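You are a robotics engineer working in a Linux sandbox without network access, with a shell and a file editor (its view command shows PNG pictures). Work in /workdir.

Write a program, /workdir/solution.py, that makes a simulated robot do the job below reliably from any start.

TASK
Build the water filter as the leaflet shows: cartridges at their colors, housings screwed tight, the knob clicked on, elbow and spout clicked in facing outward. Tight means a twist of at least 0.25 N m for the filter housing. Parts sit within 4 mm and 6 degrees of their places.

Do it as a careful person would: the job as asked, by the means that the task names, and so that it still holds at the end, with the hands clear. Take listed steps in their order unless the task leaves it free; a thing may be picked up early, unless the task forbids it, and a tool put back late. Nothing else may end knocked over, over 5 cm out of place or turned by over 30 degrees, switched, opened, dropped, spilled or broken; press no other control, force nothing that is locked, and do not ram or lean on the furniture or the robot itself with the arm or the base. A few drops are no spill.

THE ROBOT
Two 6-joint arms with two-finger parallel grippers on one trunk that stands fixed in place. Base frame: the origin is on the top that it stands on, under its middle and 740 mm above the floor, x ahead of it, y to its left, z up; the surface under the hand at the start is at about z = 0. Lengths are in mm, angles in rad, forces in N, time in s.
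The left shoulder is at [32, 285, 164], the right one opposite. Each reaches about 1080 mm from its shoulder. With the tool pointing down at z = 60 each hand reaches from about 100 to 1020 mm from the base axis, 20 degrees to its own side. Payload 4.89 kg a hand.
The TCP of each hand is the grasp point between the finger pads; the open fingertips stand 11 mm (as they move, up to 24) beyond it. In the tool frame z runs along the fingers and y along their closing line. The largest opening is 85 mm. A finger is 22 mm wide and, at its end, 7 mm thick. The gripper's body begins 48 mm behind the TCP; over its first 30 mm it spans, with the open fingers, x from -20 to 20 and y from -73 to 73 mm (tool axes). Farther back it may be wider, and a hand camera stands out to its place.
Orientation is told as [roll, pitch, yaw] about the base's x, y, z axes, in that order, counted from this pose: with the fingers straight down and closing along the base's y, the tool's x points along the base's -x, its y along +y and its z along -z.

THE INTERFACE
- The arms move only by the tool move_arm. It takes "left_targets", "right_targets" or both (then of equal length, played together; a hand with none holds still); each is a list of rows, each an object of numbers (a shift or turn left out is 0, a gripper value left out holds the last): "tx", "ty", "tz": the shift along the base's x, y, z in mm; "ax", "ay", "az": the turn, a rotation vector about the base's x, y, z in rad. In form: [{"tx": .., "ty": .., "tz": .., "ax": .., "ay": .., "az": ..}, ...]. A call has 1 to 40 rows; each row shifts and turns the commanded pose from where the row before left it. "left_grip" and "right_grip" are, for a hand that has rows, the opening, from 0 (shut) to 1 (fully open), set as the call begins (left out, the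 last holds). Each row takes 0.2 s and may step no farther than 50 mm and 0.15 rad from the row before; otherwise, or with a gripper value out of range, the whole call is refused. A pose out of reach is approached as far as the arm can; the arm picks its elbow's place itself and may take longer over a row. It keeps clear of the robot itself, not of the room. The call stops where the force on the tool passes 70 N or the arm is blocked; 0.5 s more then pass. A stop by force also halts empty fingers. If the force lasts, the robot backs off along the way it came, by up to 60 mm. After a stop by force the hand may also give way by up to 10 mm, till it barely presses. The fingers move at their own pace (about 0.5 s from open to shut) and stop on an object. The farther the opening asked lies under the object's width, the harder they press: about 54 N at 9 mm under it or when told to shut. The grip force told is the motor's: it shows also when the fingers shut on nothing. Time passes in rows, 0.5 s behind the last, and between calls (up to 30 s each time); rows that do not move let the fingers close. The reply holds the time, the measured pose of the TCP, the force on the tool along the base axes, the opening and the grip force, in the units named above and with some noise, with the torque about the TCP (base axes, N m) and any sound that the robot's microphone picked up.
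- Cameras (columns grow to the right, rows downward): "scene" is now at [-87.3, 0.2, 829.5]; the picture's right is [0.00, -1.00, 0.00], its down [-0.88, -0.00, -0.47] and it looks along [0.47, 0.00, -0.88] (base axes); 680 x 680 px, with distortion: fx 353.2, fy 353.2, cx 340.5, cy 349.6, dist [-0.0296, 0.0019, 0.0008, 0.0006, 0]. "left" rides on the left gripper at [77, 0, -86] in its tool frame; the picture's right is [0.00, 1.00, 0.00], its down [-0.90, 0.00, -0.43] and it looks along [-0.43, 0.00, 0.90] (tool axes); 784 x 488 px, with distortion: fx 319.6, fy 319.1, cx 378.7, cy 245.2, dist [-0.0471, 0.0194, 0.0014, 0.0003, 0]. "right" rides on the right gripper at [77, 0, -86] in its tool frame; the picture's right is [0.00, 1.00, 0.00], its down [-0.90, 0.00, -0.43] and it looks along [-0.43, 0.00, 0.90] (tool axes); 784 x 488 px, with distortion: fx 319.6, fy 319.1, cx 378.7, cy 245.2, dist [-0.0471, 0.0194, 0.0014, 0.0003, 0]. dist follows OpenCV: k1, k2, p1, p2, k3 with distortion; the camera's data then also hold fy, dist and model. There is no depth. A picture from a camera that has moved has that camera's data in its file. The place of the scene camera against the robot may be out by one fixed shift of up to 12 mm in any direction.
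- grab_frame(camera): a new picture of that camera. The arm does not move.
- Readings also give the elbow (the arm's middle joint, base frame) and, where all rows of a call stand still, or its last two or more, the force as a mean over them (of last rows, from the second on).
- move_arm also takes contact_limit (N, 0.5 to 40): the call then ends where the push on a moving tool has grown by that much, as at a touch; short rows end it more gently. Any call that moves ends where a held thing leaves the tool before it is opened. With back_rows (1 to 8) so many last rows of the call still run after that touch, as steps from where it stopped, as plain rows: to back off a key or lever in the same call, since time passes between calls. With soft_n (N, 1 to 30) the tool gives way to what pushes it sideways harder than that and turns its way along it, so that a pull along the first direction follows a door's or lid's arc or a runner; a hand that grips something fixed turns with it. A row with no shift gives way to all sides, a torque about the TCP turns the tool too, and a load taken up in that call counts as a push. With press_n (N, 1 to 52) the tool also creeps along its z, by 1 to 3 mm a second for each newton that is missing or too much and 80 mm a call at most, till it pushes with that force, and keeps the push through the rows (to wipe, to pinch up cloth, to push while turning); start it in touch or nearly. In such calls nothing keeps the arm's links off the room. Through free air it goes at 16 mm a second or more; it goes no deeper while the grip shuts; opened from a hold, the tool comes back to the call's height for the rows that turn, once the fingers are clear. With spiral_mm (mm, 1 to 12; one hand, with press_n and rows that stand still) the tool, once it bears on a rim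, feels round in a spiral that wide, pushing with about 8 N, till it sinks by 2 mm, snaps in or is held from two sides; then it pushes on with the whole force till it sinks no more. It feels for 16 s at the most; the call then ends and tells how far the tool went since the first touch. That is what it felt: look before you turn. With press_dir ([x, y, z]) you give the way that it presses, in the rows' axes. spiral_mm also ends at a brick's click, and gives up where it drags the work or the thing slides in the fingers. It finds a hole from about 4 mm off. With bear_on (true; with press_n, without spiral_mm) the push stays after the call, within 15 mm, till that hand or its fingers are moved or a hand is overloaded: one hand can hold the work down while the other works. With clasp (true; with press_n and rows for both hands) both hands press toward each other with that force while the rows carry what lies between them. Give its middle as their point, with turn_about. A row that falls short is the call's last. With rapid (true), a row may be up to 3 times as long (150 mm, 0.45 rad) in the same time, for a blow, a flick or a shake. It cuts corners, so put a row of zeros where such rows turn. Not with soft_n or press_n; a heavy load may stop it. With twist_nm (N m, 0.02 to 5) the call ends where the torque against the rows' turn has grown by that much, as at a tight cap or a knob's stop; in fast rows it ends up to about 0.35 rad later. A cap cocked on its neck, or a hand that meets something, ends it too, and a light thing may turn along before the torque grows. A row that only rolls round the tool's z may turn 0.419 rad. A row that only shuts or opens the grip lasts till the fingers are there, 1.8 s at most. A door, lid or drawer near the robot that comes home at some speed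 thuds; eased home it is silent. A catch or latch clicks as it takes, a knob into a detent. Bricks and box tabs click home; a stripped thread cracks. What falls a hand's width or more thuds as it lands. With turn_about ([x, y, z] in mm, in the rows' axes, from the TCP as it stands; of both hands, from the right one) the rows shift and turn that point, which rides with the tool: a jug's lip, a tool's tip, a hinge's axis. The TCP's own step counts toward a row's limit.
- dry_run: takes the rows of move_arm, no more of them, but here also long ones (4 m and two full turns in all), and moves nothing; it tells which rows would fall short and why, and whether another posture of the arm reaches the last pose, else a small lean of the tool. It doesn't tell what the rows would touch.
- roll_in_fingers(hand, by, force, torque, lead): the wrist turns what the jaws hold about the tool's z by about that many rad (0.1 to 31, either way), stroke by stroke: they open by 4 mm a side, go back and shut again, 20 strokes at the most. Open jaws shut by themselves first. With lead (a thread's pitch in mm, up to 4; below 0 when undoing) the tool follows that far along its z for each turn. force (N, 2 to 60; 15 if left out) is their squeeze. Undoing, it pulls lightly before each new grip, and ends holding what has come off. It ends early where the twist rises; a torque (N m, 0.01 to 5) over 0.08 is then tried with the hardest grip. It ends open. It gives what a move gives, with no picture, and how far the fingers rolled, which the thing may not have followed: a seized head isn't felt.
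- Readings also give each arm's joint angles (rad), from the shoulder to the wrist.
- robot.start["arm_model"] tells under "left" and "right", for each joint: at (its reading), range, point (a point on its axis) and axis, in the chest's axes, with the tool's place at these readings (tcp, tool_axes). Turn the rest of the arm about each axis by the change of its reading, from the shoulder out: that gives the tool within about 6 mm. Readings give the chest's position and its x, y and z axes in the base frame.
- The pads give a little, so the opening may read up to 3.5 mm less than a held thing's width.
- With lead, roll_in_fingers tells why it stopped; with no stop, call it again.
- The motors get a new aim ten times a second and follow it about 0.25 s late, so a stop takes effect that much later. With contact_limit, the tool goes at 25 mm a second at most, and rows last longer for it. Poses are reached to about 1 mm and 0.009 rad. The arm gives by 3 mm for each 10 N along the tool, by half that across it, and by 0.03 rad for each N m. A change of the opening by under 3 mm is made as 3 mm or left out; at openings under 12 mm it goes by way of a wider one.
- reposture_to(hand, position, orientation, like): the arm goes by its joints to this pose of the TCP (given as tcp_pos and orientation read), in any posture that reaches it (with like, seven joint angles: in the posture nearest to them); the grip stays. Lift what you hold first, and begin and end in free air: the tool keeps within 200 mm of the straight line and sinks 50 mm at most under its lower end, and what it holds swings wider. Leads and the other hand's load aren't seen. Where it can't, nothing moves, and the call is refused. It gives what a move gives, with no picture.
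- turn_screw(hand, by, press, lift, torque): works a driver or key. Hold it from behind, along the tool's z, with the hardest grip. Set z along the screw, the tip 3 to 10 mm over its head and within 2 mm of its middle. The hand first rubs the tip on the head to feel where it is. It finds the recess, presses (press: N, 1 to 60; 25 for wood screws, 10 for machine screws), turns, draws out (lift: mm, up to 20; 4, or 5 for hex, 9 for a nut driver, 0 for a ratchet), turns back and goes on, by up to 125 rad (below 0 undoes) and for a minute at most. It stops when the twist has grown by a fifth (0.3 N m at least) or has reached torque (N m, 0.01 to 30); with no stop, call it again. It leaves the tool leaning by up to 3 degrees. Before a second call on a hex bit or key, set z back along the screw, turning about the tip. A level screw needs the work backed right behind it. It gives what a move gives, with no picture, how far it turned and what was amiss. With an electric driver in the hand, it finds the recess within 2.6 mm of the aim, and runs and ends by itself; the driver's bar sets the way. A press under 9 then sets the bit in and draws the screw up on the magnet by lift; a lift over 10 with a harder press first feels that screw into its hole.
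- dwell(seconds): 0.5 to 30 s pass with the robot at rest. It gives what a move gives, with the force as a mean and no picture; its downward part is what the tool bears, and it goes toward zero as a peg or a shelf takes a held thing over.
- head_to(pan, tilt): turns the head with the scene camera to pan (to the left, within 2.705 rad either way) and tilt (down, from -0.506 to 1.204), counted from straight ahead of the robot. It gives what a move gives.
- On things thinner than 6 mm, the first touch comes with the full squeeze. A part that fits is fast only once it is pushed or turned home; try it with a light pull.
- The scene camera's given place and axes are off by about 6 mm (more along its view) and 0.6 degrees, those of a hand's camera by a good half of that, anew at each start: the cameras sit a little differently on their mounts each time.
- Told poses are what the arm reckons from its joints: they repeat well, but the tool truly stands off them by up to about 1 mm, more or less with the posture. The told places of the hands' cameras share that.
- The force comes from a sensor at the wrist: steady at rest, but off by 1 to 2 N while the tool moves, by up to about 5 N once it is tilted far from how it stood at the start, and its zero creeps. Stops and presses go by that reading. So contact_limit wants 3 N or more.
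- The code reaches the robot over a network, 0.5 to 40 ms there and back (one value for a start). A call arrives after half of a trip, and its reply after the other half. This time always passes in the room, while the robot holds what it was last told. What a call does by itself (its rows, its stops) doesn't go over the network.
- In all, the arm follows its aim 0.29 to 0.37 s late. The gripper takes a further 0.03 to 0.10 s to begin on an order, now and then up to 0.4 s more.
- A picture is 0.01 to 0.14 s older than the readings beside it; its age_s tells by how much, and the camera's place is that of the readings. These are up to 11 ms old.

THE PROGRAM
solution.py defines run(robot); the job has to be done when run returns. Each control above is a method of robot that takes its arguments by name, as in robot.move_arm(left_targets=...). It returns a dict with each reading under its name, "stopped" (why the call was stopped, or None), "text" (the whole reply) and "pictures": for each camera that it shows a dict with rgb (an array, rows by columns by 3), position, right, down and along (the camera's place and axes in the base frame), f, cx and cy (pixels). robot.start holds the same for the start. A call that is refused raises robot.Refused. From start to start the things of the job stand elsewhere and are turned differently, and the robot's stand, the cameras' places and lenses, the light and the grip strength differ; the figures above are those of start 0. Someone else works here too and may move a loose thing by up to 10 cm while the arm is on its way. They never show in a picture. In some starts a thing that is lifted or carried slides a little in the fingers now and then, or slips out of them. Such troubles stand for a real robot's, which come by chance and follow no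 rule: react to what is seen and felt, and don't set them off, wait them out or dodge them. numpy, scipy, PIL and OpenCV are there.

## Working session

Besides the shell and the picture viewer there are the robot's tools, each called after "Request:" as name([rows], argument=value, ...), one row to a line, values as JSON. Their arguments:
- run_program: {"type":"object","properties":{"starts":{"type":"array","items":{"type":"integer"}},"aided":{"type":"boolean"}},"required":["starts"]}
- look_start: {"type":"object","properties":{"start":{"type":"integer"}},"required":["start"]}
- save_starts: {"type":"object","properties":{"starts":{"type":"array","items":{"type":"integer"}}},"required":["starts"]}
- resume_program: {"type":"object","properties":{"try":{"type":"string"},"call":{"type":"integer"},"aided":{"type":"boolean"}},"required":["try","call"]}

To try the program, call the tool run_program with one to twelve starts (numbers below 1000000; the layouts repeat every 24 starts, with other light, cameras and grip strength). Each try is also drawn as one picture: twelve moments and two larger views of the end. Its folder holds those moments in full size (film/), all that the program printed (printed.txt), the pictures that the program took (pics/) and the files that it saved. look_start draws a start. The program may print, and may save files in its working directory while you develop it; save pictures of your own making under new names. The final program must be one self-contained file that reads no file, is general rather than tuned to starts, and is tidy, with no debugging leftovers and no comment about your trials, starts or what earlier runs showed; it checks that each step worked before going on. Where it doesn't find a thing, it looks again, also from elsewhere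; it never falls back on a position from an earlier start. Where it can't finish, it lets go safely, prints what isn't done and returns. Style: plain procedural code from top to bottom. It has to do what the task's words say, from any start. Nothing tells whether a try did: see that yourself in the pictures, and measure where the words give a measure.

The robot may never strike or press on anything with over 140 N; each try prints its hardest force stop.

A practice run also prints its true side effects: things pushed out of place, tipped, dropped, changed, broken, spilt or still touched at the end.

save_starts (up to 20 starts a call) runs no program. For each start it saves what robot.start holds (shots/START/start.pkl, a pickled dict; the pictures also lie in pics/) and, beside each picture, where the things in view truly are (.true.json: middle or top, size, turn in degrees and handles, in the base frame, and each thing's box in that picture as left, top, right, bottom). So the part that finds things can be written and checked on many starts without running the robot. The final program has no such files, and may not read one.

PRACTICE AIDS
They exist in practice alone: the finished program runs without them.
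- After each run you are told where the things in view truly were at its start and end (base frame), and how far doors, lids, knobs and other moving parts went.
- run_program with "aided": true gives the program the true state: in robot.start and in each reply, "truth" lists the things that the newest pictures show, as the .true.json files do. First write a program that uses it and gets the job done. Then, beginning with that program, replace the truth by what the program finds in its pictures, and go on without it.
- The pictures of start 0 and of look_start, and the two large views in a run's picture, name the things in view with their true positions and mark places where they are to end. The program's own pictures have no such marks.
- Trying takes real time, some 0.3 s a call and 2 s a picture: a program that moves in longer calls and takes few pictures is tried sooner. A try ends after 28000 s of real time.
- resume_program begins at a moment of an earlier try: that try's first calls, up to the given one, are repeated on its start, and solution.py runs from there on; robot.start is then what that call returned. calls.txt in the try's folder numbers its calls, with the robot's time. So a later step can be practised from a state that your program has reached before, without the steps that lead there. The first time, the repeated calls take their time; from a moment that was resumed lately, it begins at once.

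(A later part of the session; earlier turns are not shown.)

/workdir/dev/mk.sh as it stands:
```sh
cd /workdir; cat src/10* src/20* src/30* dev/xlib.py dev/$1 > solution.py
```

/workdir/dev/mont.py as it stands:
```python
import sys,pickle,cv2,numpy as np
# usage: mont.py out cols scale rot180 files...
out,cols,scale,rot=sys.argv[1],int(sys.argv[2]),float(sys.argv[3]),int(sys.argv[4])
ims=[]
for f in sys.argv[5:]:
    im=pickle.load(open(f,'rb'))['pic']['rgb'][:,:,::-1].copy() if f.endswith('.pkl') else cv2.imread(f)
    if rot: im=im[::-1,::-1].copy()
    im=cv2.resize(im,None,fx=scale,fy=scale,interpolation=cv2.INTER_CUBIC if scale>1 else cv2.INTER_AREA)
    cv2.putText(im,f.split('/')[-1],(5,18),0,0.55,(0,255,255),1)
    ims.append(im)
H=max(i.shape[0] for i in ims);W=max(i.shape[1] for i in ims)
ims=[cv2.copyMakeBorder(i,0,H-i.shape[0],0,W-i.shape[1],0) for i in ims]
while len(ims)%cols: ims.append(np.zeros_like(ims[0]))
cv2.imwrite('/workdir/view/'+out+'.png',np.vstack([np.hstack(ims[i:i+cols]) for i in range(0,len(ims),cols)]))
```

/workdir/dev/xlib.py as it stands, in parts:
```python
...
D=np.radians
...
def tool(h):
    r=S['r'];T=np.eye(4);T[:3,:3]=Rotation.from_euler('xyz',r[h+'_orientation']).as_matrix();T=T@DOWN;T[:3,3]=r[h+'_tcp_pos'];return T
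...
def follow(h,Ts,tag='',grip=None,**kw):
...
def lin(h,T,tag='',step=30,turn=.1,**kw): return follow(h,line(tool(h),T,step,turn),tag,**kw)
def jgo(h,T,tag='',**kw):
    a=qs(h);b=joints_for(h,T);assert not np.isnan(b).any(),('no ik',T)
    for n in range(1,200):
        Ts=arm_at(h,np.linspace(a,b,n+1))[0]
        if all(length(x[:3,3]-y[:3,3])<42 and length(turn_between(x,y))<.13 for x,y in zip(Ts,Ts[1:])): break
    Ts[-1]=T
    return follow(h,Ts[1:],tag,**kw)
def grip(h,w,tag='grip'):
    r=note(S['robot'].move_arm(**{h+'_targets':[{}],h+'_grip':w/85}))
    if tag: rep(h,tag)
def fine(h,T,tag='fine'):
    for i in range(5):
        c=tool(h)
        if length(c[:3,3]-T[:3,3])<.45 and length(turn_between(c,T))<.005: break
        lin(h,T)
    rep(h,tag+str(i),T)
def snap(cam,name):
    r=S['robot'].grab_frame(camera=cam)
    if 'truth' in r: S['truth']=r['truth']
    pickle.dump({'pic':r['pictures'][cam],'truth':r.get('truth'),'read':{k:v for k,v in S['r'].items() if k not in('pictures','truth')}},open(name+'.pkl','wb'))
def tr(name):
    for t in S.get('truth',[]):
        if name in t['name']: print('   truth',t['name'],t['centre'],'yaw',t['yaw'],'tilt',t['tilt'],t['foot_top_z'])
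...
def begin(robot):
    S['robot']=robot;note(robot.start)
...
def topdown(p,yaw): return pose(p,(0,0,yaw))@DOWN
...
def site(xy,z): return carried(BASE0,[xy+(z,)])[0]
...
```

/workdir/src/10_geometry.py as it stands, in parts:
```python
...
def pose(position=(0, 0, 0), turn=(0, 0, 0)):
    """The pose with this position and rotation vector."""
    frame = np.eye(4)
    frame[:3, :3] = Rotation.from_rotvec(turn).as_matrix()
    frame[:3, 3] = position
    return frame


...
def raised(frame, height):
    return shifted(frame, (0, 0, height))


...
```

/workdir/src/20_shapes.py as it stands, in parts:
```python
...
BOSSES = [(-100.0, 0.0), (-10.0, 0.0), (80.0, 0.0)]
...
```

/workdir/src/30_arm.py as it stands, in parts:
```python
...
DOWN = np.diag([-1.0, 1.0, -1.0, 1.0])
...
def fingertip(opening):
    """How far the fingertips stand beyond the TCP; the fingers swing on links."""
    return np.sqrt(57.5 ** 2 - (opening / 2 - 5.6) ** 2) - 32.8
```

View /workdir/view/a.png

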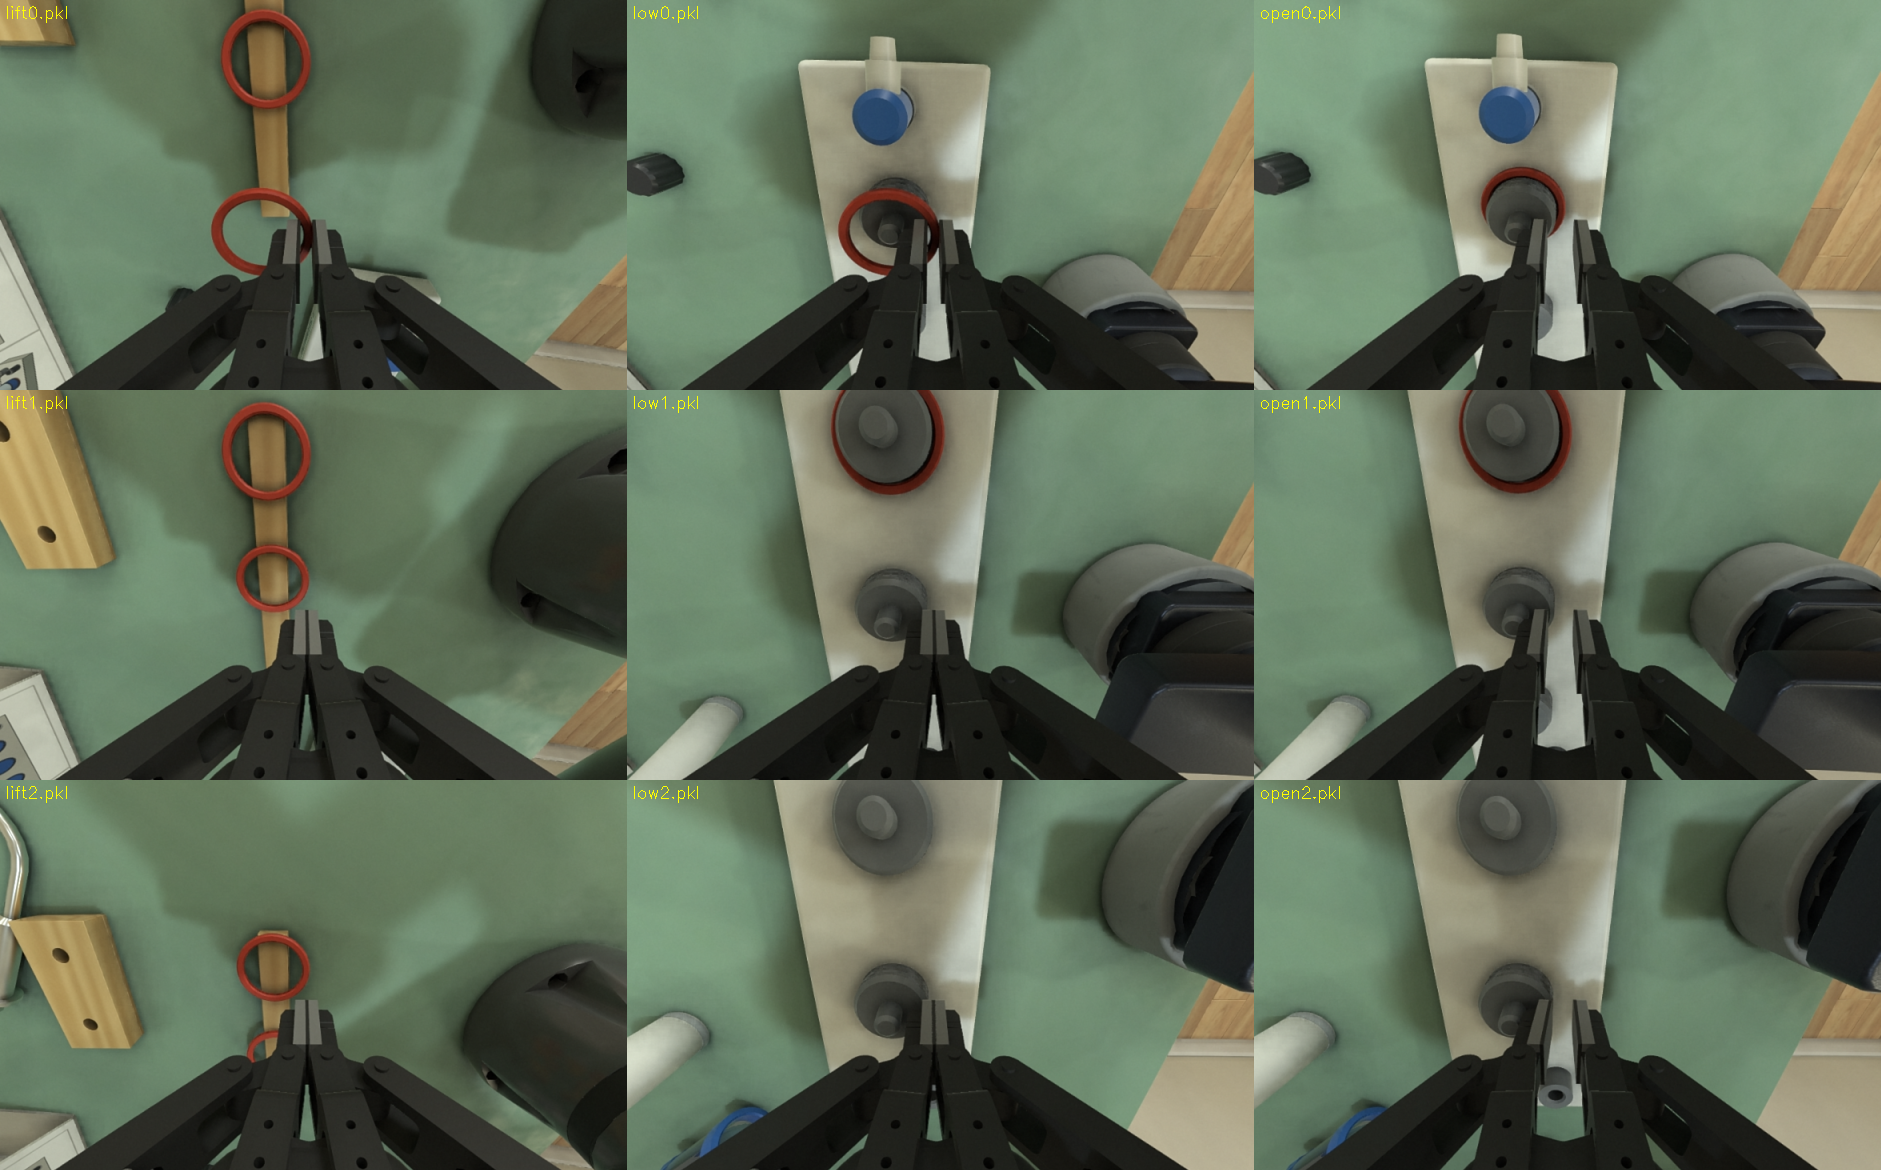

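```bash
cd /workdir
grep -n "" runs/012_start0/calls.txt | sed -n '86,100p' | tr '\n' ';'
cat > dev/x3.py <<'EOF'
def run(robot):
    begin(robot);h='right'
    for k,(xy,hz,off) in ((1,((296.3,-349.6),60,(2,0))),(2,((311,-432),60,(0,2)))):
        R=pose(xy+(12,),(0,0,D(100)))
        Hh=pose((0,-24.2,0.8+fingertip(5)))@DOWN
        T=R@Hh
        lin(h,raised(tool(h),30))
        jgo(h,raised(T,100),'above',grip=22)
        lin(h,raised(T,5));fine(h,T);snap(h,'at%d'%k)
        grip(h,0)
        lin(h,raised(T,60),'lift');snap(h,'lift%d'%k);tr('ring')
        P=pose(site((BOSSES[k][0]+off[0],off[1]),hz),(0,0,D(90)))@Hh
        lin(h,raised(P,30),'over')
        lin(h,raised(P,4));fine(h,P);snap(h,'low%d'%k);tr('ring')
        grip(h,14);snap(h,'open%d'%k);tr('ring')
        lin(h,raised(P,70),'up');snap(h,'up%d'%k)
EOF
sh dev/mk.sh x3.py
```

```text
86:86 80.0 s move_arm;87:87 80.8 s move_arm;88:88 81.6 s move_arm;89:89 82.4 s move_arm;90:90 82.5 s grab_frame;91:91 83.5 s move_arm;92:92 83.5 s grab_frame;93:93 84.9 s move_arm;94:94 87.3 s move_arm;95:95 88.8 s move_arm;96:96 89.6 s move_arm;97:97 90.4 s move_arm;98:98 91.3 s move_arm;99:99 92.1 s move_arm;100:100 92.9 s move_arm;
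```

Request:
resume_program(try="012_start0", call=93, aided=true)

```text
start 0: the program ran to its end; ended at 129 s after 47 calls; force stops 0; side effects: none; picture: runs/013_start0/film.png
truly, at the start (base frame, mm): water filter base middle [177.0, -10.0, 33.0], turned 89.0 degrees; seal ring middle [281.0, -266.0, 15.0], turned -80.0 degrees; white filter cartridge middle [358.0, 122.0, 45.0], turned 51.0 degrees; seal ring middle [296.0, -349.0, 15.0], turned -80.0 degrees; black filter cartridge middle [404.0, 474.0, 45.0], turned -133.0 degrees; seal ring middle [311.0, -432.0, 15.0], turned -80.0 degrees; green filter cartridge middle [172.0, 278.0, 45.0], turned 60.0 degrees; filter housing middle [364.0, 258.0, 28.0], turned 39.0 degrees; filter housing middle [272.0, 393.0, 28.0], turned 173.0 degrees; filter housing middle [604.0, 307.0, 28.0], turned -35.0 degrees; inlet elbow middle [432.0, -217.0, 9.0], turned -32.0 degrees; flow knob middle [354.0, -124.0, 11.0], turned -126.0 degrees; filter spout middle [533.0, -439.0, 10.0], turned -20.0 degrees; water filter leaflet middle [594.0, 10.0, 133.0], turned -87.0 degrees; spout holder middle [457.0, -389.0, 11.0], turned -79.0 degrees
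truly, at the end (base frame, mm): water filter base middle [177.0, -10.0, 33.0], turned 89.0 degrees; seal ring middle [175.0, -110.0, 33.0], turned -90.0 degrees; white filter cartridge middle [358.0, 122.0, 45.0], turned 51.0 degrees; seal ring middle [178.0, -19.0, 44.0], turned -90.0 degrees; black filter cartridge middle [404.0, 474.0, 45.0], turned -133.0 degrees; seal ring middle [178.0, 70.0, 43.0], turned -91.0 degrees; green filter cartridge middle [172.0, 278.0, 45.0], turned 60.0 degrees; filter housing middle [364.0, 258.0, 28.0], turned 39.0 degrees; filter housing middle [272.0, 393.0, 28.0], turned 173.0 degrees; filter housing middle [604.0, 307.0, 28.0], turned -35.0 degrees; inlet elbow middle [173.0, -181.0, 55.0], turned 87.0 degrees; flow knob middle [354.0, -124.0, 11.0], turned -126.0 degrees; water filter leaflet middle [594.0, 10.0, 133.0], turned -87.0 degrees
 -0.17,  0.18])) F [0.3, -0.3, -1.1] M [0.07, 0.02, -0.02] w 7.2 53.5  
fine4 t 103.2 [201.  -19.   85.9] ('err', array([-0.35, -0.8 ,  0.48]), array([ 0.4 , -0.11,  0.13])) F [0.0, 0.9, -0.5] M [-0.13, 0.0, -0.03] w 7.2 53.3  
   truth seal ring [175.0, -110.0, 33.0] yaw -90.0 tilt 0 [30.0, 35.0]
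   truth seal ring [178.0, -18.0, 63.0] yaw -89.0 tilt 1 [60.0, 66.0]
grip t 104.3 [201.  -18.8  85.7]  F [-0.3, 0.9, -0.6] M [-0.13, -0.04, -0.02] w 14.0 0.1  
   truth seal ring [175.0, -110.0, 33.0] yaw -90.0 tilt 0 [30.0, 35.0]
   truth seal ring [178.0, -19.0, 44.0] yaw -90.0 tilt 27 [25.0, 63.0]
up t 105.5 [201.2 -18.1 155.2] ('err', array([-0.15,  0.1 , -0.22]), array([-0.11, -0.11,  0.13])) F [-0.1, 0.3, -1.1] M [-0.02, -0.01, -0.03] w 14.0 0.1  
above t 110.1 [ 334.7 -427.3  137.2] ('err', array([-0.13,  0.5 , -0.22]), array([-0.11, -0.02,  0.1 ])) F [0.5, 1.1, -0.3] M [-0.14, 0.09, 0.0] w 22.0 0.1  
fine4 t 115.7 [ 335.  -427.6   38. ] ('err', array([0.17, 0.2 , 0.58]), array([-0.02,  0.11,  0.1 ])) F [0.0, 0.0, -0.5] M [0.01, 0.0, -0.01] w 22.0 0.0  
grip t 116.8 [ 335.  -427.8   38.2]  F [0.2, -0.4, 0.4] M [0.01, 0.01, 0.0] w 7.2 53.2  
lift t 117.8 [ 334.5 -427.2   96.7] ('err', array([-0.33,  0.6 , -0.72]), array([-0.13,  0.09,  0.21])) F [-0.2, 0.5, -0.7] M [-0.06, -0.01, -0.01] w 7.2 53.8  
   truth seal ring [175.0, -110.0, 33.0] yaw -90.0 tilt 0 [30.0, 35.0]
   truth seal ring [178.0, -19.0, 44.0] yaw -90.0 tilt 27 [25.0, 63.0]
   truth seal ring [312.0, -432.0, 73.0] yaw -80.0 tilt 1 [71.0, 76.0]
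over t 122.0 [201.2  69.5 114.6] ('err', array([ 0.16, -0.32, -0.82]), array([0.23, 0.  , 0.01])) F [0.2, -1.2, -0.9] M [0.18, 0.02, -0.01] w 7.2 53.6  
fine4 t 127.0 [200.4  70.6  85. ] ('err', array([-0.64,  0.78, -0.42]), array([0.29, 0.  , 0.01])) F [0.8, 0.2, 0.2] M [-0.01, 0.11, 0.0] w 7.2 53.3  
   truth seal ring [175.0, -110.0, 33.0] yaw -90.0 tilt 0 [30.0, 35.0]
   truth seal ring [178.0, -19.0, 44.0] yaw -90.0 tilt 27 [25.0, 63.0]
   truth seal ring [177.0, 70.0, 62.0] yaw -90.0 tilt 1 [59.0, 65.0]
grip t 128.1 [200.4  70.6  85. ]  F [0.5, 0.1, 0.3] M [0.01, 0.08, 0.01] w 14.0 0.1  
   truth seal ring [175.0, -110.0, 33.0] yaw -90.0 tilt 0 [30.0, 35.0]
   truth seal ring [178.0, -19.0, 44.0] yaw -90.0 tilt 27 [25.0, 63.0]
   truth seal ring [178.0, 70.0, 43.0] yaw -91.0 tilt 18 [30.0, 56.0]
up t 129.3 [201.2  69.  156.7] ('err', array([ 0.16, -0.82,  1.28]), array([-0.11, -0.11,  0.01])) F [0.0, -0.2, -0.4] M [0.03, 0.0, -0.02] w 14.0 0.1
```

```bash
cd /workdir; d=$(ls -d runs/* | tail -1); echo $d; cut -c1-250 $d/printed.txt | grep -v 'yaw -80.0 tilt 0 .12'; tail -2 $d/calls.txt; python dev/mont.py a 3 0.8 0 $d/{low,open,up}1.pkl $d/{low,open,up}2.pkl
```

```text
runs/013_start0
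above t 88.0 [ 320.5 -345.1  137.8] ('err', array([0.37, 0.3 , 0.38]), array([ 0.2 , -0.14, -0.42])) F [0.2, 1.1, -0.6] M [-0.16, 0.03, 0.0] w 22.0 0.2  
fine4 t 92.7 [ 320.1 -345.7   37.2] ('err', array([-0.03, -0.3 , -0.22]), array([ 0.03, -0.17,  0.21])) F [0.1, 0.4, -0.9] M [-0.07, 0.02, -0.01] w 22.0 0.1  
grip t 93.8 [ 320.2 -345.8   37.2]  F [0.4, 0.3, -1.0] M [-0.05, 0.05, -0.01] w 7.2 53.8  
lift t 95.0 [ 319.8 -344.8   97.9] ('err', array([-0.33,  0.6 ,  0.48]), array([ 0.07,  0.25, -0.31])) F [0.6, 0.2, -0.9] M [-0.01, 0.08, -0.01] w 7.2 53.8  
   truth seal ring [175.0, -110.0, 33.0] yaw -90.0 tilt 0 [30.0, 35.0]
   truth seal ring [297.0, -348.0, 75.0] yaw -80.0 tilt 1 [72.0, 78.0]
over t 98.2 [201.2 -18.5 115.7] ('err', array([-0.15, -0.3 ,  0.28]), array([ 0.  , -0.17,  0.18])) F [0.3, -0.3, -1.1] M [0.07, 0.02, -0.02] w 7.2 53.5  
fine4 t 103.2 [201.  -19.   85.9] ('err', array([-0.35, -0.8 ,  0.48]), array([ 0.4 , -0.11,  0.13])) F [0.0, 0.9, -0.5] M [-0.13, 0.0, -0.03] w 7.2 53.3  
   truth seal ring [175.0, -110.0, 33.0] yaw -90.0 tilt 0 [30.0, 35.0]
   truth seal ring [178.0, -18.0, 63.0] yaw -89.0 tilt 1 [60.0, 66.0]
grip t 104.3 [201.  -18.8  85.7]  F [-0.3, 0.9, -0.6] M [-0.13, -0.04, -0.02] w 14.0 0.1  
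   truth seal ring [175.0, -110.0, 33.0] yaw -90.0 tilt 0 [30.0, 35.0]
   truth seal ring [178.0, -19.0, 44.0] yaw -90.0 tilt 27 [25.0, 63.0]
up t 105.5 [201.2 -18.1 155.2] ('err', array([-0.15,  0.1 , -0.22]), array([-0.11, -0.11,  0.13])) F [-0.1, 0.3, -1.1] M [-0.02, -0.01, -0.03] w 14.0 0.1  
above t 110.1 [ 334.7 -427.3  137.2] ('err', array([-0.13,  0.5 , -0.22]), array([-0.11, -0.02,  0.1 ])) F [0.5, 1.1, -0.3] M [-0.14, 0.09, 0.0] w 22.0 0.1  
fine4 t 115.7 [ 335.  -427.6   38. ] ('err', array([0.17, 0.2 , 0.58]), array([-0.02,  0.11,  0.1 ])) F [0.0, 0.0, -0.5] M [0.01, 0.0, -0.01] w 22.0 0.0  
grip t 116.8 [ 335.  -427.8   38.2]  F [0.2, -0.4, 0.4] M [0.01, 0.01, 0.0] w 7.2 53.2  
lift t 117.8 [ 334.5 -427.2   96.7] ('err', array([-0.33,  0.6 , -0.72]), array([-0.13,  0.09,  0.21])) F [-0.2, 0.5, -0.7] M [-0.06, -0.01, -0.01] w 7.2 53.8  
   truth seal ring [175.0, -110.0, 33.0] yaw -90.0 tilt 0 [30.0, 35.0]
   truth seal ring [178.0, -19.0, 44.0] yaw -90.0 tilt 27 [25.0, 63.0]
   truth seal ring [312.0, -432.0, 73.0] yaw -80.0 tilt 1 [71.0, 76.0]
over t 122.0 [201.2  69.5 114.6] ('err', array([ 0.16, -0.32, -0.82]), array([0.23, 0.  , 0.01])) F [0.2, -1.2, -0.9] M [0.18, 0.02, -0.01] w 7.2 53.6  
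fine4 t 127.0 [200.4  70.6  85. ] ('err', array([-0.64,  0.78, -0.42]), array([0.29, 0.  , 0.01])) F [0.8, 0.2, 0.2] M [-0.01, 0.11, 0.0] w 7.2 53.3  
   truth seal ring [175.0, -110.0, 33.0] yaw -90.0 tilt 0 [30.0, 35.0]
   truth seal ring [178.0, -19.0, 44.0] yaw -90.0 tilt 27 [25.0, 63.0]
   truth seal ring [177.0, 70.0, 62.0] yaw -90.0 tilt 1 [59.0, 65.0]
grip t 128.1 [200.4  70.6  85. ]  F [0.5, 0.1, 0.3] M [0.01, 0.08, 0.01] w 14.0 0.1  
   truth seal ring [175.0, -110.0, 33.0] yaw -90.0 tilt 0 [30.0, 35.0]
   truth seal ring [178.0, -19.0, 44.0] yaw -90.0 tilt 27 [25.0, 63.0]
   truth seal ring [178.0, 70.0, 43.0] yaw -91.0 tilt 18 [30.0, 56.0]
up t 129.3 [201.2  69.  156.7] ('err', array([ 0.16, -0.82,  1.28]), array([-0.11, -0.11,  0.01])) F [0.0, -0.2, -0.4] M [0.03, 0.0, -0.02] w 14.0 0.1  
139 129.3 s move_arm
140 129.4 s grab_frame
```

View /workdir/view/a.png

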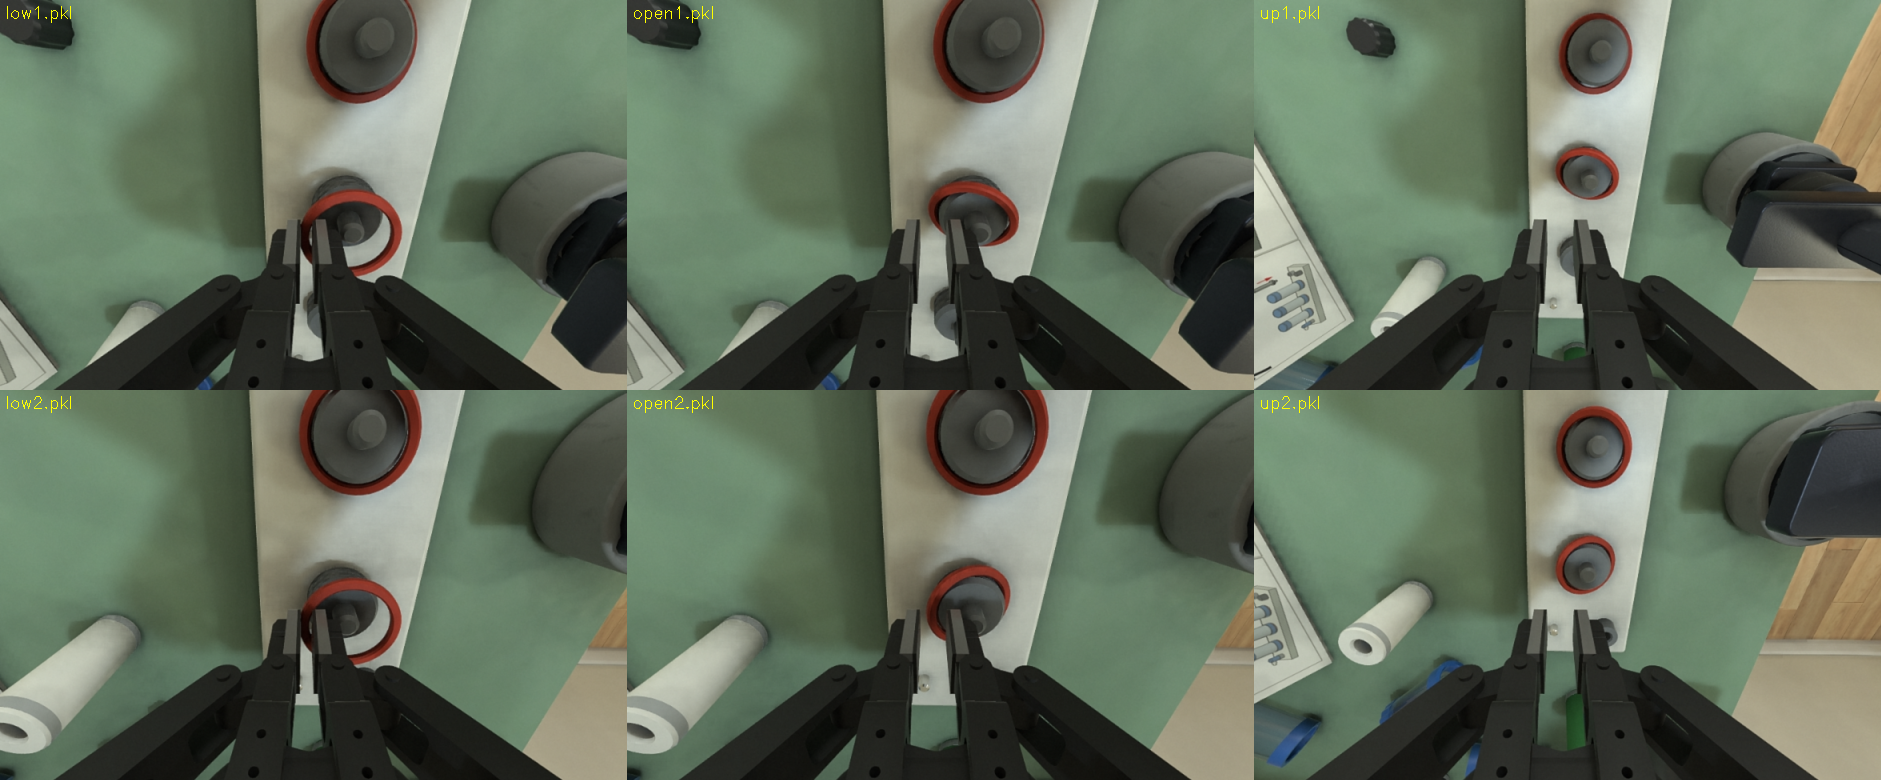

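```bash
cd /workdir; cat > dev/x3.py <<'EOF'
def run(robot):
    begin(robot);h='right'
    T=lambda k,z,w,yaw: topdown(site(BOSSES[k],z+fingertip(w)),D(yaw))
    lin(h,T(1,90,44,0),grip=44);lin(h,T(1,60,44,0));snap(h,'a0');tr('ring')
    lin(h,T(1,36,44,0),'down',step=2,contact_limit=10);snap(h,'a1');tr('ring')
    lin(h,T(1,90,44,0));snap(h,'a2');tr('ring')
    lin(h,T(2,90,44,90),grip=66);lin(h,T(2,33,54,90),'down',step=5,contact_limit=10);snap(h,'b0');tr('ring')
    grip(h,52);snap(h,'b1');tr('ring')
    grip(h,62);lin(h,T(2,90,44,90));snap(h,'b2');tr('ring')
EOF
sh dev/mk.sh x3.py
```

```text
(no output)
```

Request:
resume_program(try="013_start0", call=139, aided=true)

```text
start 0: the program ran to its end; ended at 147 s after 15 calls; force stops 0; side effects: none; picture: runs/014_start0/film.png
truly, at the start (base frame, mm): water filter base middle [177.0, -10.0, 33.0], turned 89.0 degrees; seal ring middle [281.0, -266.0, 15.0], turned -80.0 degrees; white filter cartridge middle [358.0, 122.0, 45.0], turned 51.0 degrees; seal ring middle [296.0, -349.0, 15.0], turned -80.0 degrees; black filter cartridge middle [404.0, 474.0, 45.0], turned -133.0 degrees; seal ring middle [311.0, -432.0, 15.0], turned -80.0 degrees; green filter cartridge middle [172.0, 278.0, 45.0], turned 60.0 degrees; filter housing middle [364.0, 258.0, 28.0], turned 39.0 degrees; filter housing middle [272.0, 393.0, 28.0], turned 173.0 degrees; filter housing middle [604.0, 307.0, 28.0], turned -35.0 degrees; inlet elbow middle [432.0, -217.0, 9.0], turned -32.0 degrees; flow knob middle [354.0, -124.0, 11.0], turned -126.0 degrees; filter spout middle [533.0, -439.0, 10.0], turned -20.0 degrees; water filter leaflet middle [594.0, 10.0, 133.0], turned -87.0 degrees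; spout holder middle [457.0, -389.0, 11.0], turned -79.0 degrees
truly, at the end (base frame, mm): water filter base middle [177.0, -10.0, 33.0], turned 89.0 degrees; seal ring middle [175.0, -110.0, 33.0], turned -90.0 degrees; white filter cartridge middle [358.0, 122.0, 45.0], turned 51.0 degrees; seal ring middle [178.0, -19.0, 44.0], turned -90.0 degrees; black filter cartridge middle [404.0, 474.0, 45.0], turned -133.0 degrees; seal ring middle [178.0, 70.0, 43.0], turned -90.0 degrees; green filter cartridge middle [172.0, 278.0, 45.0], turned 60.0 degrees; filter housing middle [364.0, 258.0, 28.0], turned 39.0 degrees; filter housing middle [272.0, 393.0, 28.0], turned 173.0 degrees; filter housing middle [604.0, 307.0, 28.0], turned -35.0 degrees; inlet elbow middle [173.0, -181.0, 55.0], turned 87.0 degrees; flow knob middle [354.0, -124.0, 11.0], turned -126.0 degrees; water filter leaflet middle [594.0, 10.0, 133.0], turned -87.0 degrees; seal rest middle [296.0, -349.0, 6.0], turned -80.0 degrees
   truth seal ring [175.0, -110.0, 33.0] yaw -90.0 tilt 0 [30.0, 35.0]
   truth seal ring [178.0, -19.0, 44.0] yaw -90.0 tilt 27 [25.0, 63.0]
   truth seal ring [178.0, 70.0, 43.0] yaw -91.0 tilt 18 [30.0, 56.0]
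down t 136.0 [177.  -21.4  73.9] ('err', array([-0.11, -1.2 , 15.59]), array([-0.52,  0.11,  0.12])) F [0.9, -3.6, 1.5] M [-0.07, 0.07, 0.0] w 44.4 1.9 stopped in row 7 (right hand): the force on the tool changed by as much as  
   truth seal ring [175.0, -110.0, 33.0] yaw -90.0 tilt 0 [30.0, 35.0]
   truth seal ring [178.0, -18.0, 47.0] yaw -92.0 tilt 11 [38.0, 57.0]
   truth seal ring [178.0, 70.0, 43.0] yaw -91.0 tilt 18 [30.0, 56.0]
   truth seal ring [175.0, -110.0, 33.0] yaw -90.0 tilt 0 [30.0, 35.0]
   truth seal ring [178.0, -19.0, 44.0] yaw -90.0 tilt 24 [26.0, 61.0]
   truth seal ring [178.0, 70.0, 43.0] yaw -91.0 tilt 18 [30.0, 56.0]
down t 143.9 [179.4  68.9  53.9] ('err', array([ 0.56, -0.89,  0.33]), array([-0.06,  0.06, -0.22])) F [-0.3, 0.9, -0.5] M [-0.12, -0.04, -0.01] w 66.0 0.1  
   truth seal ring [175.0, -110.0, 33.0] yaw -90.0 tilt 0 [30.0, 35.0]
   truth seal ring [178.0, -19.0, 44.0] yaw -90.0 tilt 24 [26.0, 61.0]
   truth seal ring [178.0, 70.0, 43.0] yaw -91.0 tilt 18 [30.0, 56.0]
grip t 145.0 [178.5  69.   53.8]  F [-3.2, 0.1, 0.6] M [-0.08, 0.1, 0.0] w 52.4 2.0  
   truth seal ring [175.0, -110.0, 33.0] yaw -90.0 tilt 0 [30.0, 35.0]
   truth seal ring [178.0, -19.0, 44.0] yaw -90.0 tilt 24 [26.0, 61.0]
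   truth seal ring [178.0, 70.0, 43.0] yaw -90.0 tilt 19 [30.0, 56.0]
grip t 146.1 [179.5  69.2  54.1]  F [-0.1, 0.4, 0.0] M [-0.05, -0.01, -0.01] w 62.4 0.1  
   truth seal ring [175.0, -110.0, 33.0] yaw -90.0 tilt 0 [30.0, 35.0]
   truth seal ring [178.0, -19.0, 44.0] yaw -90.0 tilt 24 [26.0, 61.0]
   truth seal ring [178.0, 70.0, 43.0] yaw -90.0 tilt 19 [30.0, 56.0]
```

```bash
cd /workdir; d=$(ls -d runs/* | tail -1); echo $d; cut -c1-250 $d/printed.txt | grep -v '175.0, -110'; tail -2 $d/calls.txt; python dev/mont.py a 3 0.8 0 $d/a{0,1,2}.pkl $d/b{0,1,2}.pkl
```

```text
runs/014_start0
   truth seal ring [178.0, -19.0, 44.0] yaw -90.0 tilt 27 [25.0, 63.0]
   truth seal ring [178.0, 70.0, 43.0] yaw -91.0 tilt 18 [30.0, 56.0]
down t 136.0 [177.  -21.4  73.9] ('err', array([-0.11, -1.2 , 15.59]), array([-0.52,  0.11,  0.12])) F [0.9, -3.6, 1.5] M [-0.07, 0.07, 0.0] w 44.4 1.9 stopped in row 7 (right hand): the force on the tool changed by as much as  
   truth seal ring [178.0, -18.0, 47.0] yaw -92.0 tilt 11 [38.0, 57.0]
   truth seal ring [178.0, 70.0, 43.0] yaw -91.0 tilt 18 [30.0, 56.0]
   truth seal ring [178.0, -19.0, 44.0] yaw -90.0 tilt 24 [26.0, 61.0]
   truth seal ring [178.0, 70.0, 43.0] yaw -91.0 tilt 18 [30.0, 56.0]
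down t 143.9 [179.4  68.9  53.9] ('err', array([ 0.56, -0.89,  0.33]), array([-0.06,  0.06, -0.22])) F [-0.3, 0.9, -0.5] M [-0.12, -0.04, -0.01] w 66.0 0.1  
   truth seal ring [178.0, -19.0, 44.0] yaw -90.0 tilt 24 [26.0, 61.0]
   truth seal ring [178.0, 70.0, 43.0] yaw -91.0 tilt 18 [30.0, 56.0]
grip t 145.0 [178.5  69.   53.8]  F [-3.2, 0.1, 0.6] M [-0.08, 0.1, 0.0] w 52.4 2.0  
   truth seal ring [178.0, -19.0, 44.0] yaw -90.0 tilt 24 [26.0, 61.0]
   truth seal ring [178.0, 70.0, 43.0] yaw -90.0 tilt 19 [30.0, 56.0]
grip t 146.1 [179.5  69.2  54.1]  F [-0.1, 0.4, 0.0] M [-0.05, -0.01, -0.01] w 62.4 0.1  
   truth seal ring [178.0, -19.0, 44.0] yaw -90.0 tilt 24 [26.0, 61.0]
   truth seal ring [178.0, 70.0, 43.0] yaw -90.0 tilt 19 [30.0, 56.0]
153 147.1 s move_arm
154 147.1 s grab_frame
```

View /workdir/view/a.png

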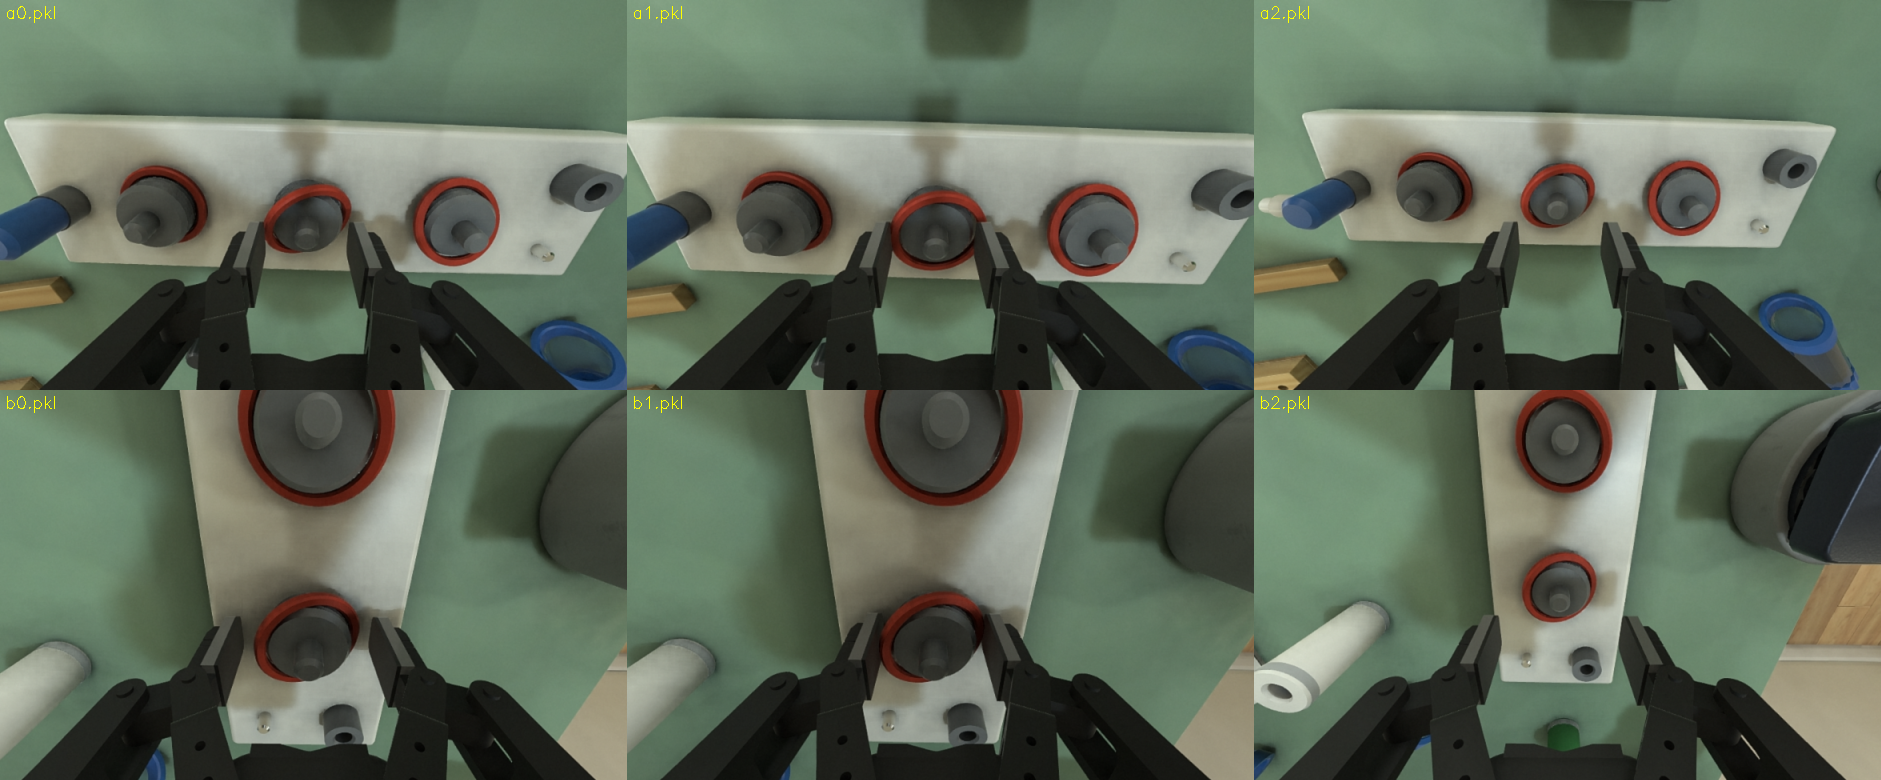

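```bash
cd /workdir; cat > dev/x3.py <<'EOF'
def run(robot):
    begin(robot);h='right'
    T=lambda k,z,w,yaw: topdown(site(BOSSES[k],z+fingertip(w)),D(yaw))
    for k,yaw,n in ((1,0,'a'),(2,90,'b')):
        lin(h,T(k,90,44,yaw),grip=38);lin(h,T(k,64,44,yaw));snap(h,n+'0');tr('ring')
        lin(h,T(k,53.5,44,yaw),'down',step=2,contact_limit=6);snap(h,n+'1');tr('ring')
        follow(h,[T(k,z,44,yaw) for z in (53,52,51,50)],'spread',grip=47);snap(h,n+'2');tr('ring')
        lin(h,T(k,36,44,yaw),'down',step=2,contact_limit=10);snap(h,n+'3');tr('ring')
        lin(h,T(k,90,44,yaw));snap(h,n+'4');tr('ring')
EOF
sh dev/mk.sh x3.py
```

```text
(no output)
```

Request:
resume_program(try="013_start0", call=139, aided=true)

```text
start 0: the program ran to its end; ended at 151 s after 22 calls; force stops 0; side effects: none; picture: runs/015_start0/film.png
truly, at the start (base frame, mm): water filter base middle [177.0, -10.0, 33.0], turned 89.0 degrees; seal ring middle [281.0, -266.0, 15.0], turned -80.0 degrees; white filter cartridge middle [358.0, 122.0, 45.0], turned 51.0 degrees; seal ring middle [296.0, -349.0, 15.0], turned -80.0 degrees; black filter cartridge middle [404.0, 474.0, 45.0], turned -133.0 degrees; seal ring middle [311.0, -432.0, 15.0], turned -80.0 degrees; green filter cartridge middle [172.0, 278.0, 45.0], turned 60.0 degrees; filter housing middle [364.0, 258.0, 28.0], turned 39.0 degrees; filter housing middle [272.0, 393.0, 28.0], turned 173.0 degrees; filter housing middle [604.0, 307.0, 28.0], turned -35.0 degrees; inlet elbow middle [432.0, -217.0, 9.0], turned -32.0 degrees; flow knob middle [354.0, -124.0, 11.0], turned -126.0 degrees; filter spout middle [533.0, -439.0, 10.0], turned -20.0 degrees; water filter leaflet middle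 [594.0, 10.0, 133.0], turned -87.0 degrees; spout holder middle [457.0, -389.0, 11.0], turned -79.0 degrees
truly, at the end (base frame, mm): water filter base middle [177.0, -10.0, 33.0], turned 89.0 degrees; seal ring middle [175.0, -110.0, 33.0], turned -90.0 degrees; white filter cartridge middle [358.0, 122.0, 45.0], turned 51.0 degrees; seal ring middle [178.0, -19.0, 44.0], turned -89.0 degrees; black filter cartridge middle [404.0, 474.0, 45.0], turned -133.0 degrees; seal ring middle [178.0, 69.0, 33.0], turned -89.0 degrees; green filter cartridge middle [172.0, 278.0, 45.0], turned 60.0 degrees; filter housing middle [364.0, 258.0, 28.0], turned 39.0 degrees; filter housing middle [272.0, 393.0, 28.0], turned 173.0 degrees; filter housing middle [604.0, 307.0, 28.0], turned -35.0 degrees; inlet elbow middle [173.0, -181.0, 55.0], turned 87.0 degrees; flow knob middle [354.0, -124.0, 11.0], turned -126.0 degrees; water filter leaflet middle [594.0, 10.0, 133.0], turned -87.0 degrees; seal rest middle [296.0, -349.0, 6.0], turned -80.0 degrees
y([-0.41,  0.2 ,  0.69]), array([0.11, 0.11, 0.11])) F [-1.1, -3.6, 5.0] M [-0.24, -0.06, -0.02] w 48.0 3.1  
   truth seal ring [175.0, -110.0, 33.0] yaw -90.0 tilt 0 [30.0, 35.0]
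   truth seal ring [178.0, -19.0, 47.0] yaw -90.0 tilt 11 [37.0, 57.0]
   truth seal ring [178.0, 70.0, 43.0] yaw -91.0 tilt 18 [30.0, 56.0]
down t 138.6 [177.  -20.3  72.4] ('err', array([-0.11, -0.1 , 14.09]), array([-0.52,  0.  ,  0.  ])) F [0.7, -1.0, 2.5] M [-0.2, 0.08, 0.0] w 47.6 1.5 stopped in row 4 (right hand): the force on the tool changed by as much as  
   truth seal ring [175.0, -110.0, 33.0] yaw -90.0 tilt 0 [30.0, 35.0]
   truth seal ring [179.0, -19.0, 49.0] yaw -91.0 tilt 6 [43.0, 55.0]
   truth seal ring [178.0, 70.0, 43.0] yaw -91.0 tilt 18 [30.0, 56.0]
   truth seal ring [175.0, -110.0, 33.0] yaw -90.0 tilt 0 [30.0, 35.0]
   truth seal ring [178.0, -19.0, 44.0] yaw -89.0 tilt 25 [26.0, 63.0]
   truth seal ring [178.0, 70.0, 43.0] yaw -91.0 tilt 18 [30.0, 56.0]
   truth seal ring [175.0, -110.0, 33.0] yaw -90.0 tilt 0 [30.0, 35.0]
   truth seal ring [178.0, -19.0, 44.0] yaw -89.0 tilt 25 [26.0, 63.0]
   truth seal ring [178.0, 70.0, 43.0] yaw -91.0 tilt 18 [30.0, 56.0]
down t 146.2 [178.2  69.6  76.2] ('err', array([-0.64, -0.19,  0.39]), array([-0.  ,  0.11,  0.01])) F [-0.6, 0.6, -0.3] M [-0.06, -0.09, 0.01] w 38.4 0.1  
   truth seal ring [175.0, -110.0, 33.0] yaw -90.0 tilt 0 [30.0, 35.0]
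   truth seal ring [178.0, -19.0, 44.0] yaw -89.0 tilt 25 [26.0, 63.0]
   truth seal ring [178.0, 70.0, 43.0] yaw -91.0 tilt 18 [30.0, 56.0]
spread t 147.6 [178.7  70.4  72.7] ('err', array([-0.14,  0.61,  0.39]), array([ 0.12, -0.52,  0.13])) F [2.7, 2.1, 1.9] M [-0.04, 0.07, 0.04] w 47.6 1.0  
   truth seal ring [175.0, -110.0, 33.0] yaw -90.0 tilt 0 [30.0, 35.0]
   truth seal ring [178.0, -19.0, 44.0] yaw -89.0 tilt 25 [26.0, 63.0]
   truth seal ring [178.0, 70.0, 43.0] yaw -91.0 tilt 18 [30.0, 56.0]
down t 149.9 [178.6  69.5  57.2] ('err', array([-0.24, -0.29, -1.11]), array([-0.  , -0.11, -0.5 ])) F [-0.2, 0.3, -0.2] M [-0.04, -0.02, 0.0] w 47.2 0.2  
   truth seal ring [175.0, -110.0, 33.0] yaw -90.0 tilt 0 [30.0, 35.0]
   truth seal ring [178.0, -19.0, 44.0] yaw -89.0 tilt 25 [26.0, 63.0]
   truth seal ring [178.0, 69.0, 33.0] yaw -89.0 tilt 0 [30.0, 35.0]
   truth seal ring [175.0, -110.0, 33.0] yaw -90.0 tilt 0 [30.0, 35.0]
   truth seal ring [178.0, -19.0, 44.0] yaw -89.0 tilt 25 [26.0, 63.0]
   truth seal ring [178.0, 69.0, 33.0] yaw -89.0 tilt 0 [30.0, 35.0]
```

```bash
cd /workdir; d=$(ls -d runs/* | tail -1); echo $d; cut -c1-250 $d/printed.txt | grep -v '175.0, -110'; tail -2 $d/calls.txt; python dev/mont.py a 4 0.6 0 $d/a{1,2,3,4}.pkl $d/b{1,2,3,4}.pkl
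```

```text
runs/015_start0
   truth seal ring [178.0, -19.0, 44.0] yaw -90.0 tilt 27 [25.0, 63.0]
   truth seal ring [178.0, 70.0, 43.0] yaw -91.0 tilt 18 [30.0, 56.0]
down t 135.7 [177.  -20.4  76.9] ('err', array([-0.11, -0.2 ,  1.09]), array([-0.4 ,  0.11,  0.11])) F [-0.9, -2.5, 3.5] M [-0.26, 0.0, 0.01] w 38.4 2.0  
   truth seal ring [178.0, -19.0, 46.0] yaw -92.0 tilt 17 [33.0, 59.0]
   truth seal ring [178.0, 70.0, 43.0] yaw -91.0 tilt 18 [30.0, 56.0]
spread t 137.1 [176.7 -20.   73. ] ('err', array([-0.41,  0.2 ,  0.69]), array([0.11, 0.11, 0.11])) F [-1.1, -3.6, 5.0] M [-0.24, -0.06, -0.02] w 48.0 3.1  
   truth seal ring [178.0, -19.0, 47.0] yaw -90.0 tilt 11 [37.0, 57.0]
   truth seal ring [178.0, 70.0, 43.0] yaw -91.0 tilt 18 [30.0, 56.0]
down t 138.6 [177.  -20.3  72.4] ('err', array([-0.11, -0.1 , 14.09]), array([-0.52,  0.  ,  0.  ])) F [0.7, -1.0, 2.5] M [-0.2, 0.08, 0.0] w 47.6 1.5 stopped in row 4 (right hand): the force on the tool changed by as much as  
   truth seal ring [179.0, -19.0, 49.0] yaw -91.0 tilt 6 [43.0, 55.0]
   truth seal ring [178.0, 70.0, 43.0] yaw -91.0 tilt 18 [30.0, 56.0]
   truth seal ring [178.0, -19.0, 44.0] yaw -89.0 tilt 25 [26.0, 63.0]
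   truth seal ring [178.0, 70.0, 43.0] yaw -91.0 tilt 18 [30.0, 56.0]
   truth seal ring [178.0, -19.0, 44.0] yaw -89.0 tilt 25 [26.0, 63.0]
   truth seal ring [178.0, 70.0, 43.0] yaw -91.0 tilt 18 [30.0, 56.0]
down t 146.2 [178.2  69.6  76.2] ('err', array([-0.64, -0.19,  0.39]), array([-0.  ,  0.11,  0.01])) F [-0.6, 0.6, -0.3] M [-0.06, -0.09, 0.01] w 38.4 0.1  
   truth seal ring [178.0, -19.0, 44.0] yaw -89.0 tilt 25 [26.0, 63.0]
   truth seal ring [178.0, 70.0, 43.0] yaw -91.0 tilt 18 [30.0, 56.0]
spread t 147.6 [178.7  70.4  72.7] ('err', array([-0.14,  0.61,  0.39]), array([ 0.12, -0.52,  0.13])) F [2.7, 2.1, 1.9] M [-0.04, 0.07, 0.04] w 47.6 1.0  
   truth seal ring [178.0, -19.0, 44.0] yaw -89.0 tilt 25 [26.0, 63.0]
   truth seal ring [178.0, 70.0, 43.0] yaw -91.0 tilt 18 [30.0, 56.0]
down t 149.9 [178.6  69.5  57.2] ('err', array([-0.24, -0.29, -1.11]), array([-0.  , -0.11, -0.5 ])) F [-0.2, 0.3, -0.2] M [-0.04, -0.02, 0.0] w 47.2 0.2  
   truth seal ring [178.0, -19.0, 44.0] yaw -89.0 tilt 25 [26.0, 63.0]
   truth seal ring [178.0, 69.0, 33.0] yaw -89.0 tilt 0 [30.0, 35.0]
   truth seal ring [178.0, -19.0, 44.0] yaw -89.0 tilt 25 [26.0, 63.0]
   truth seal ring [178.0, 69.0, 33.0] yaw -89.0 tilt 0 [30.0, 35.0]
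160 151.0 s move_arm
161 151.0 s grab_frame
```

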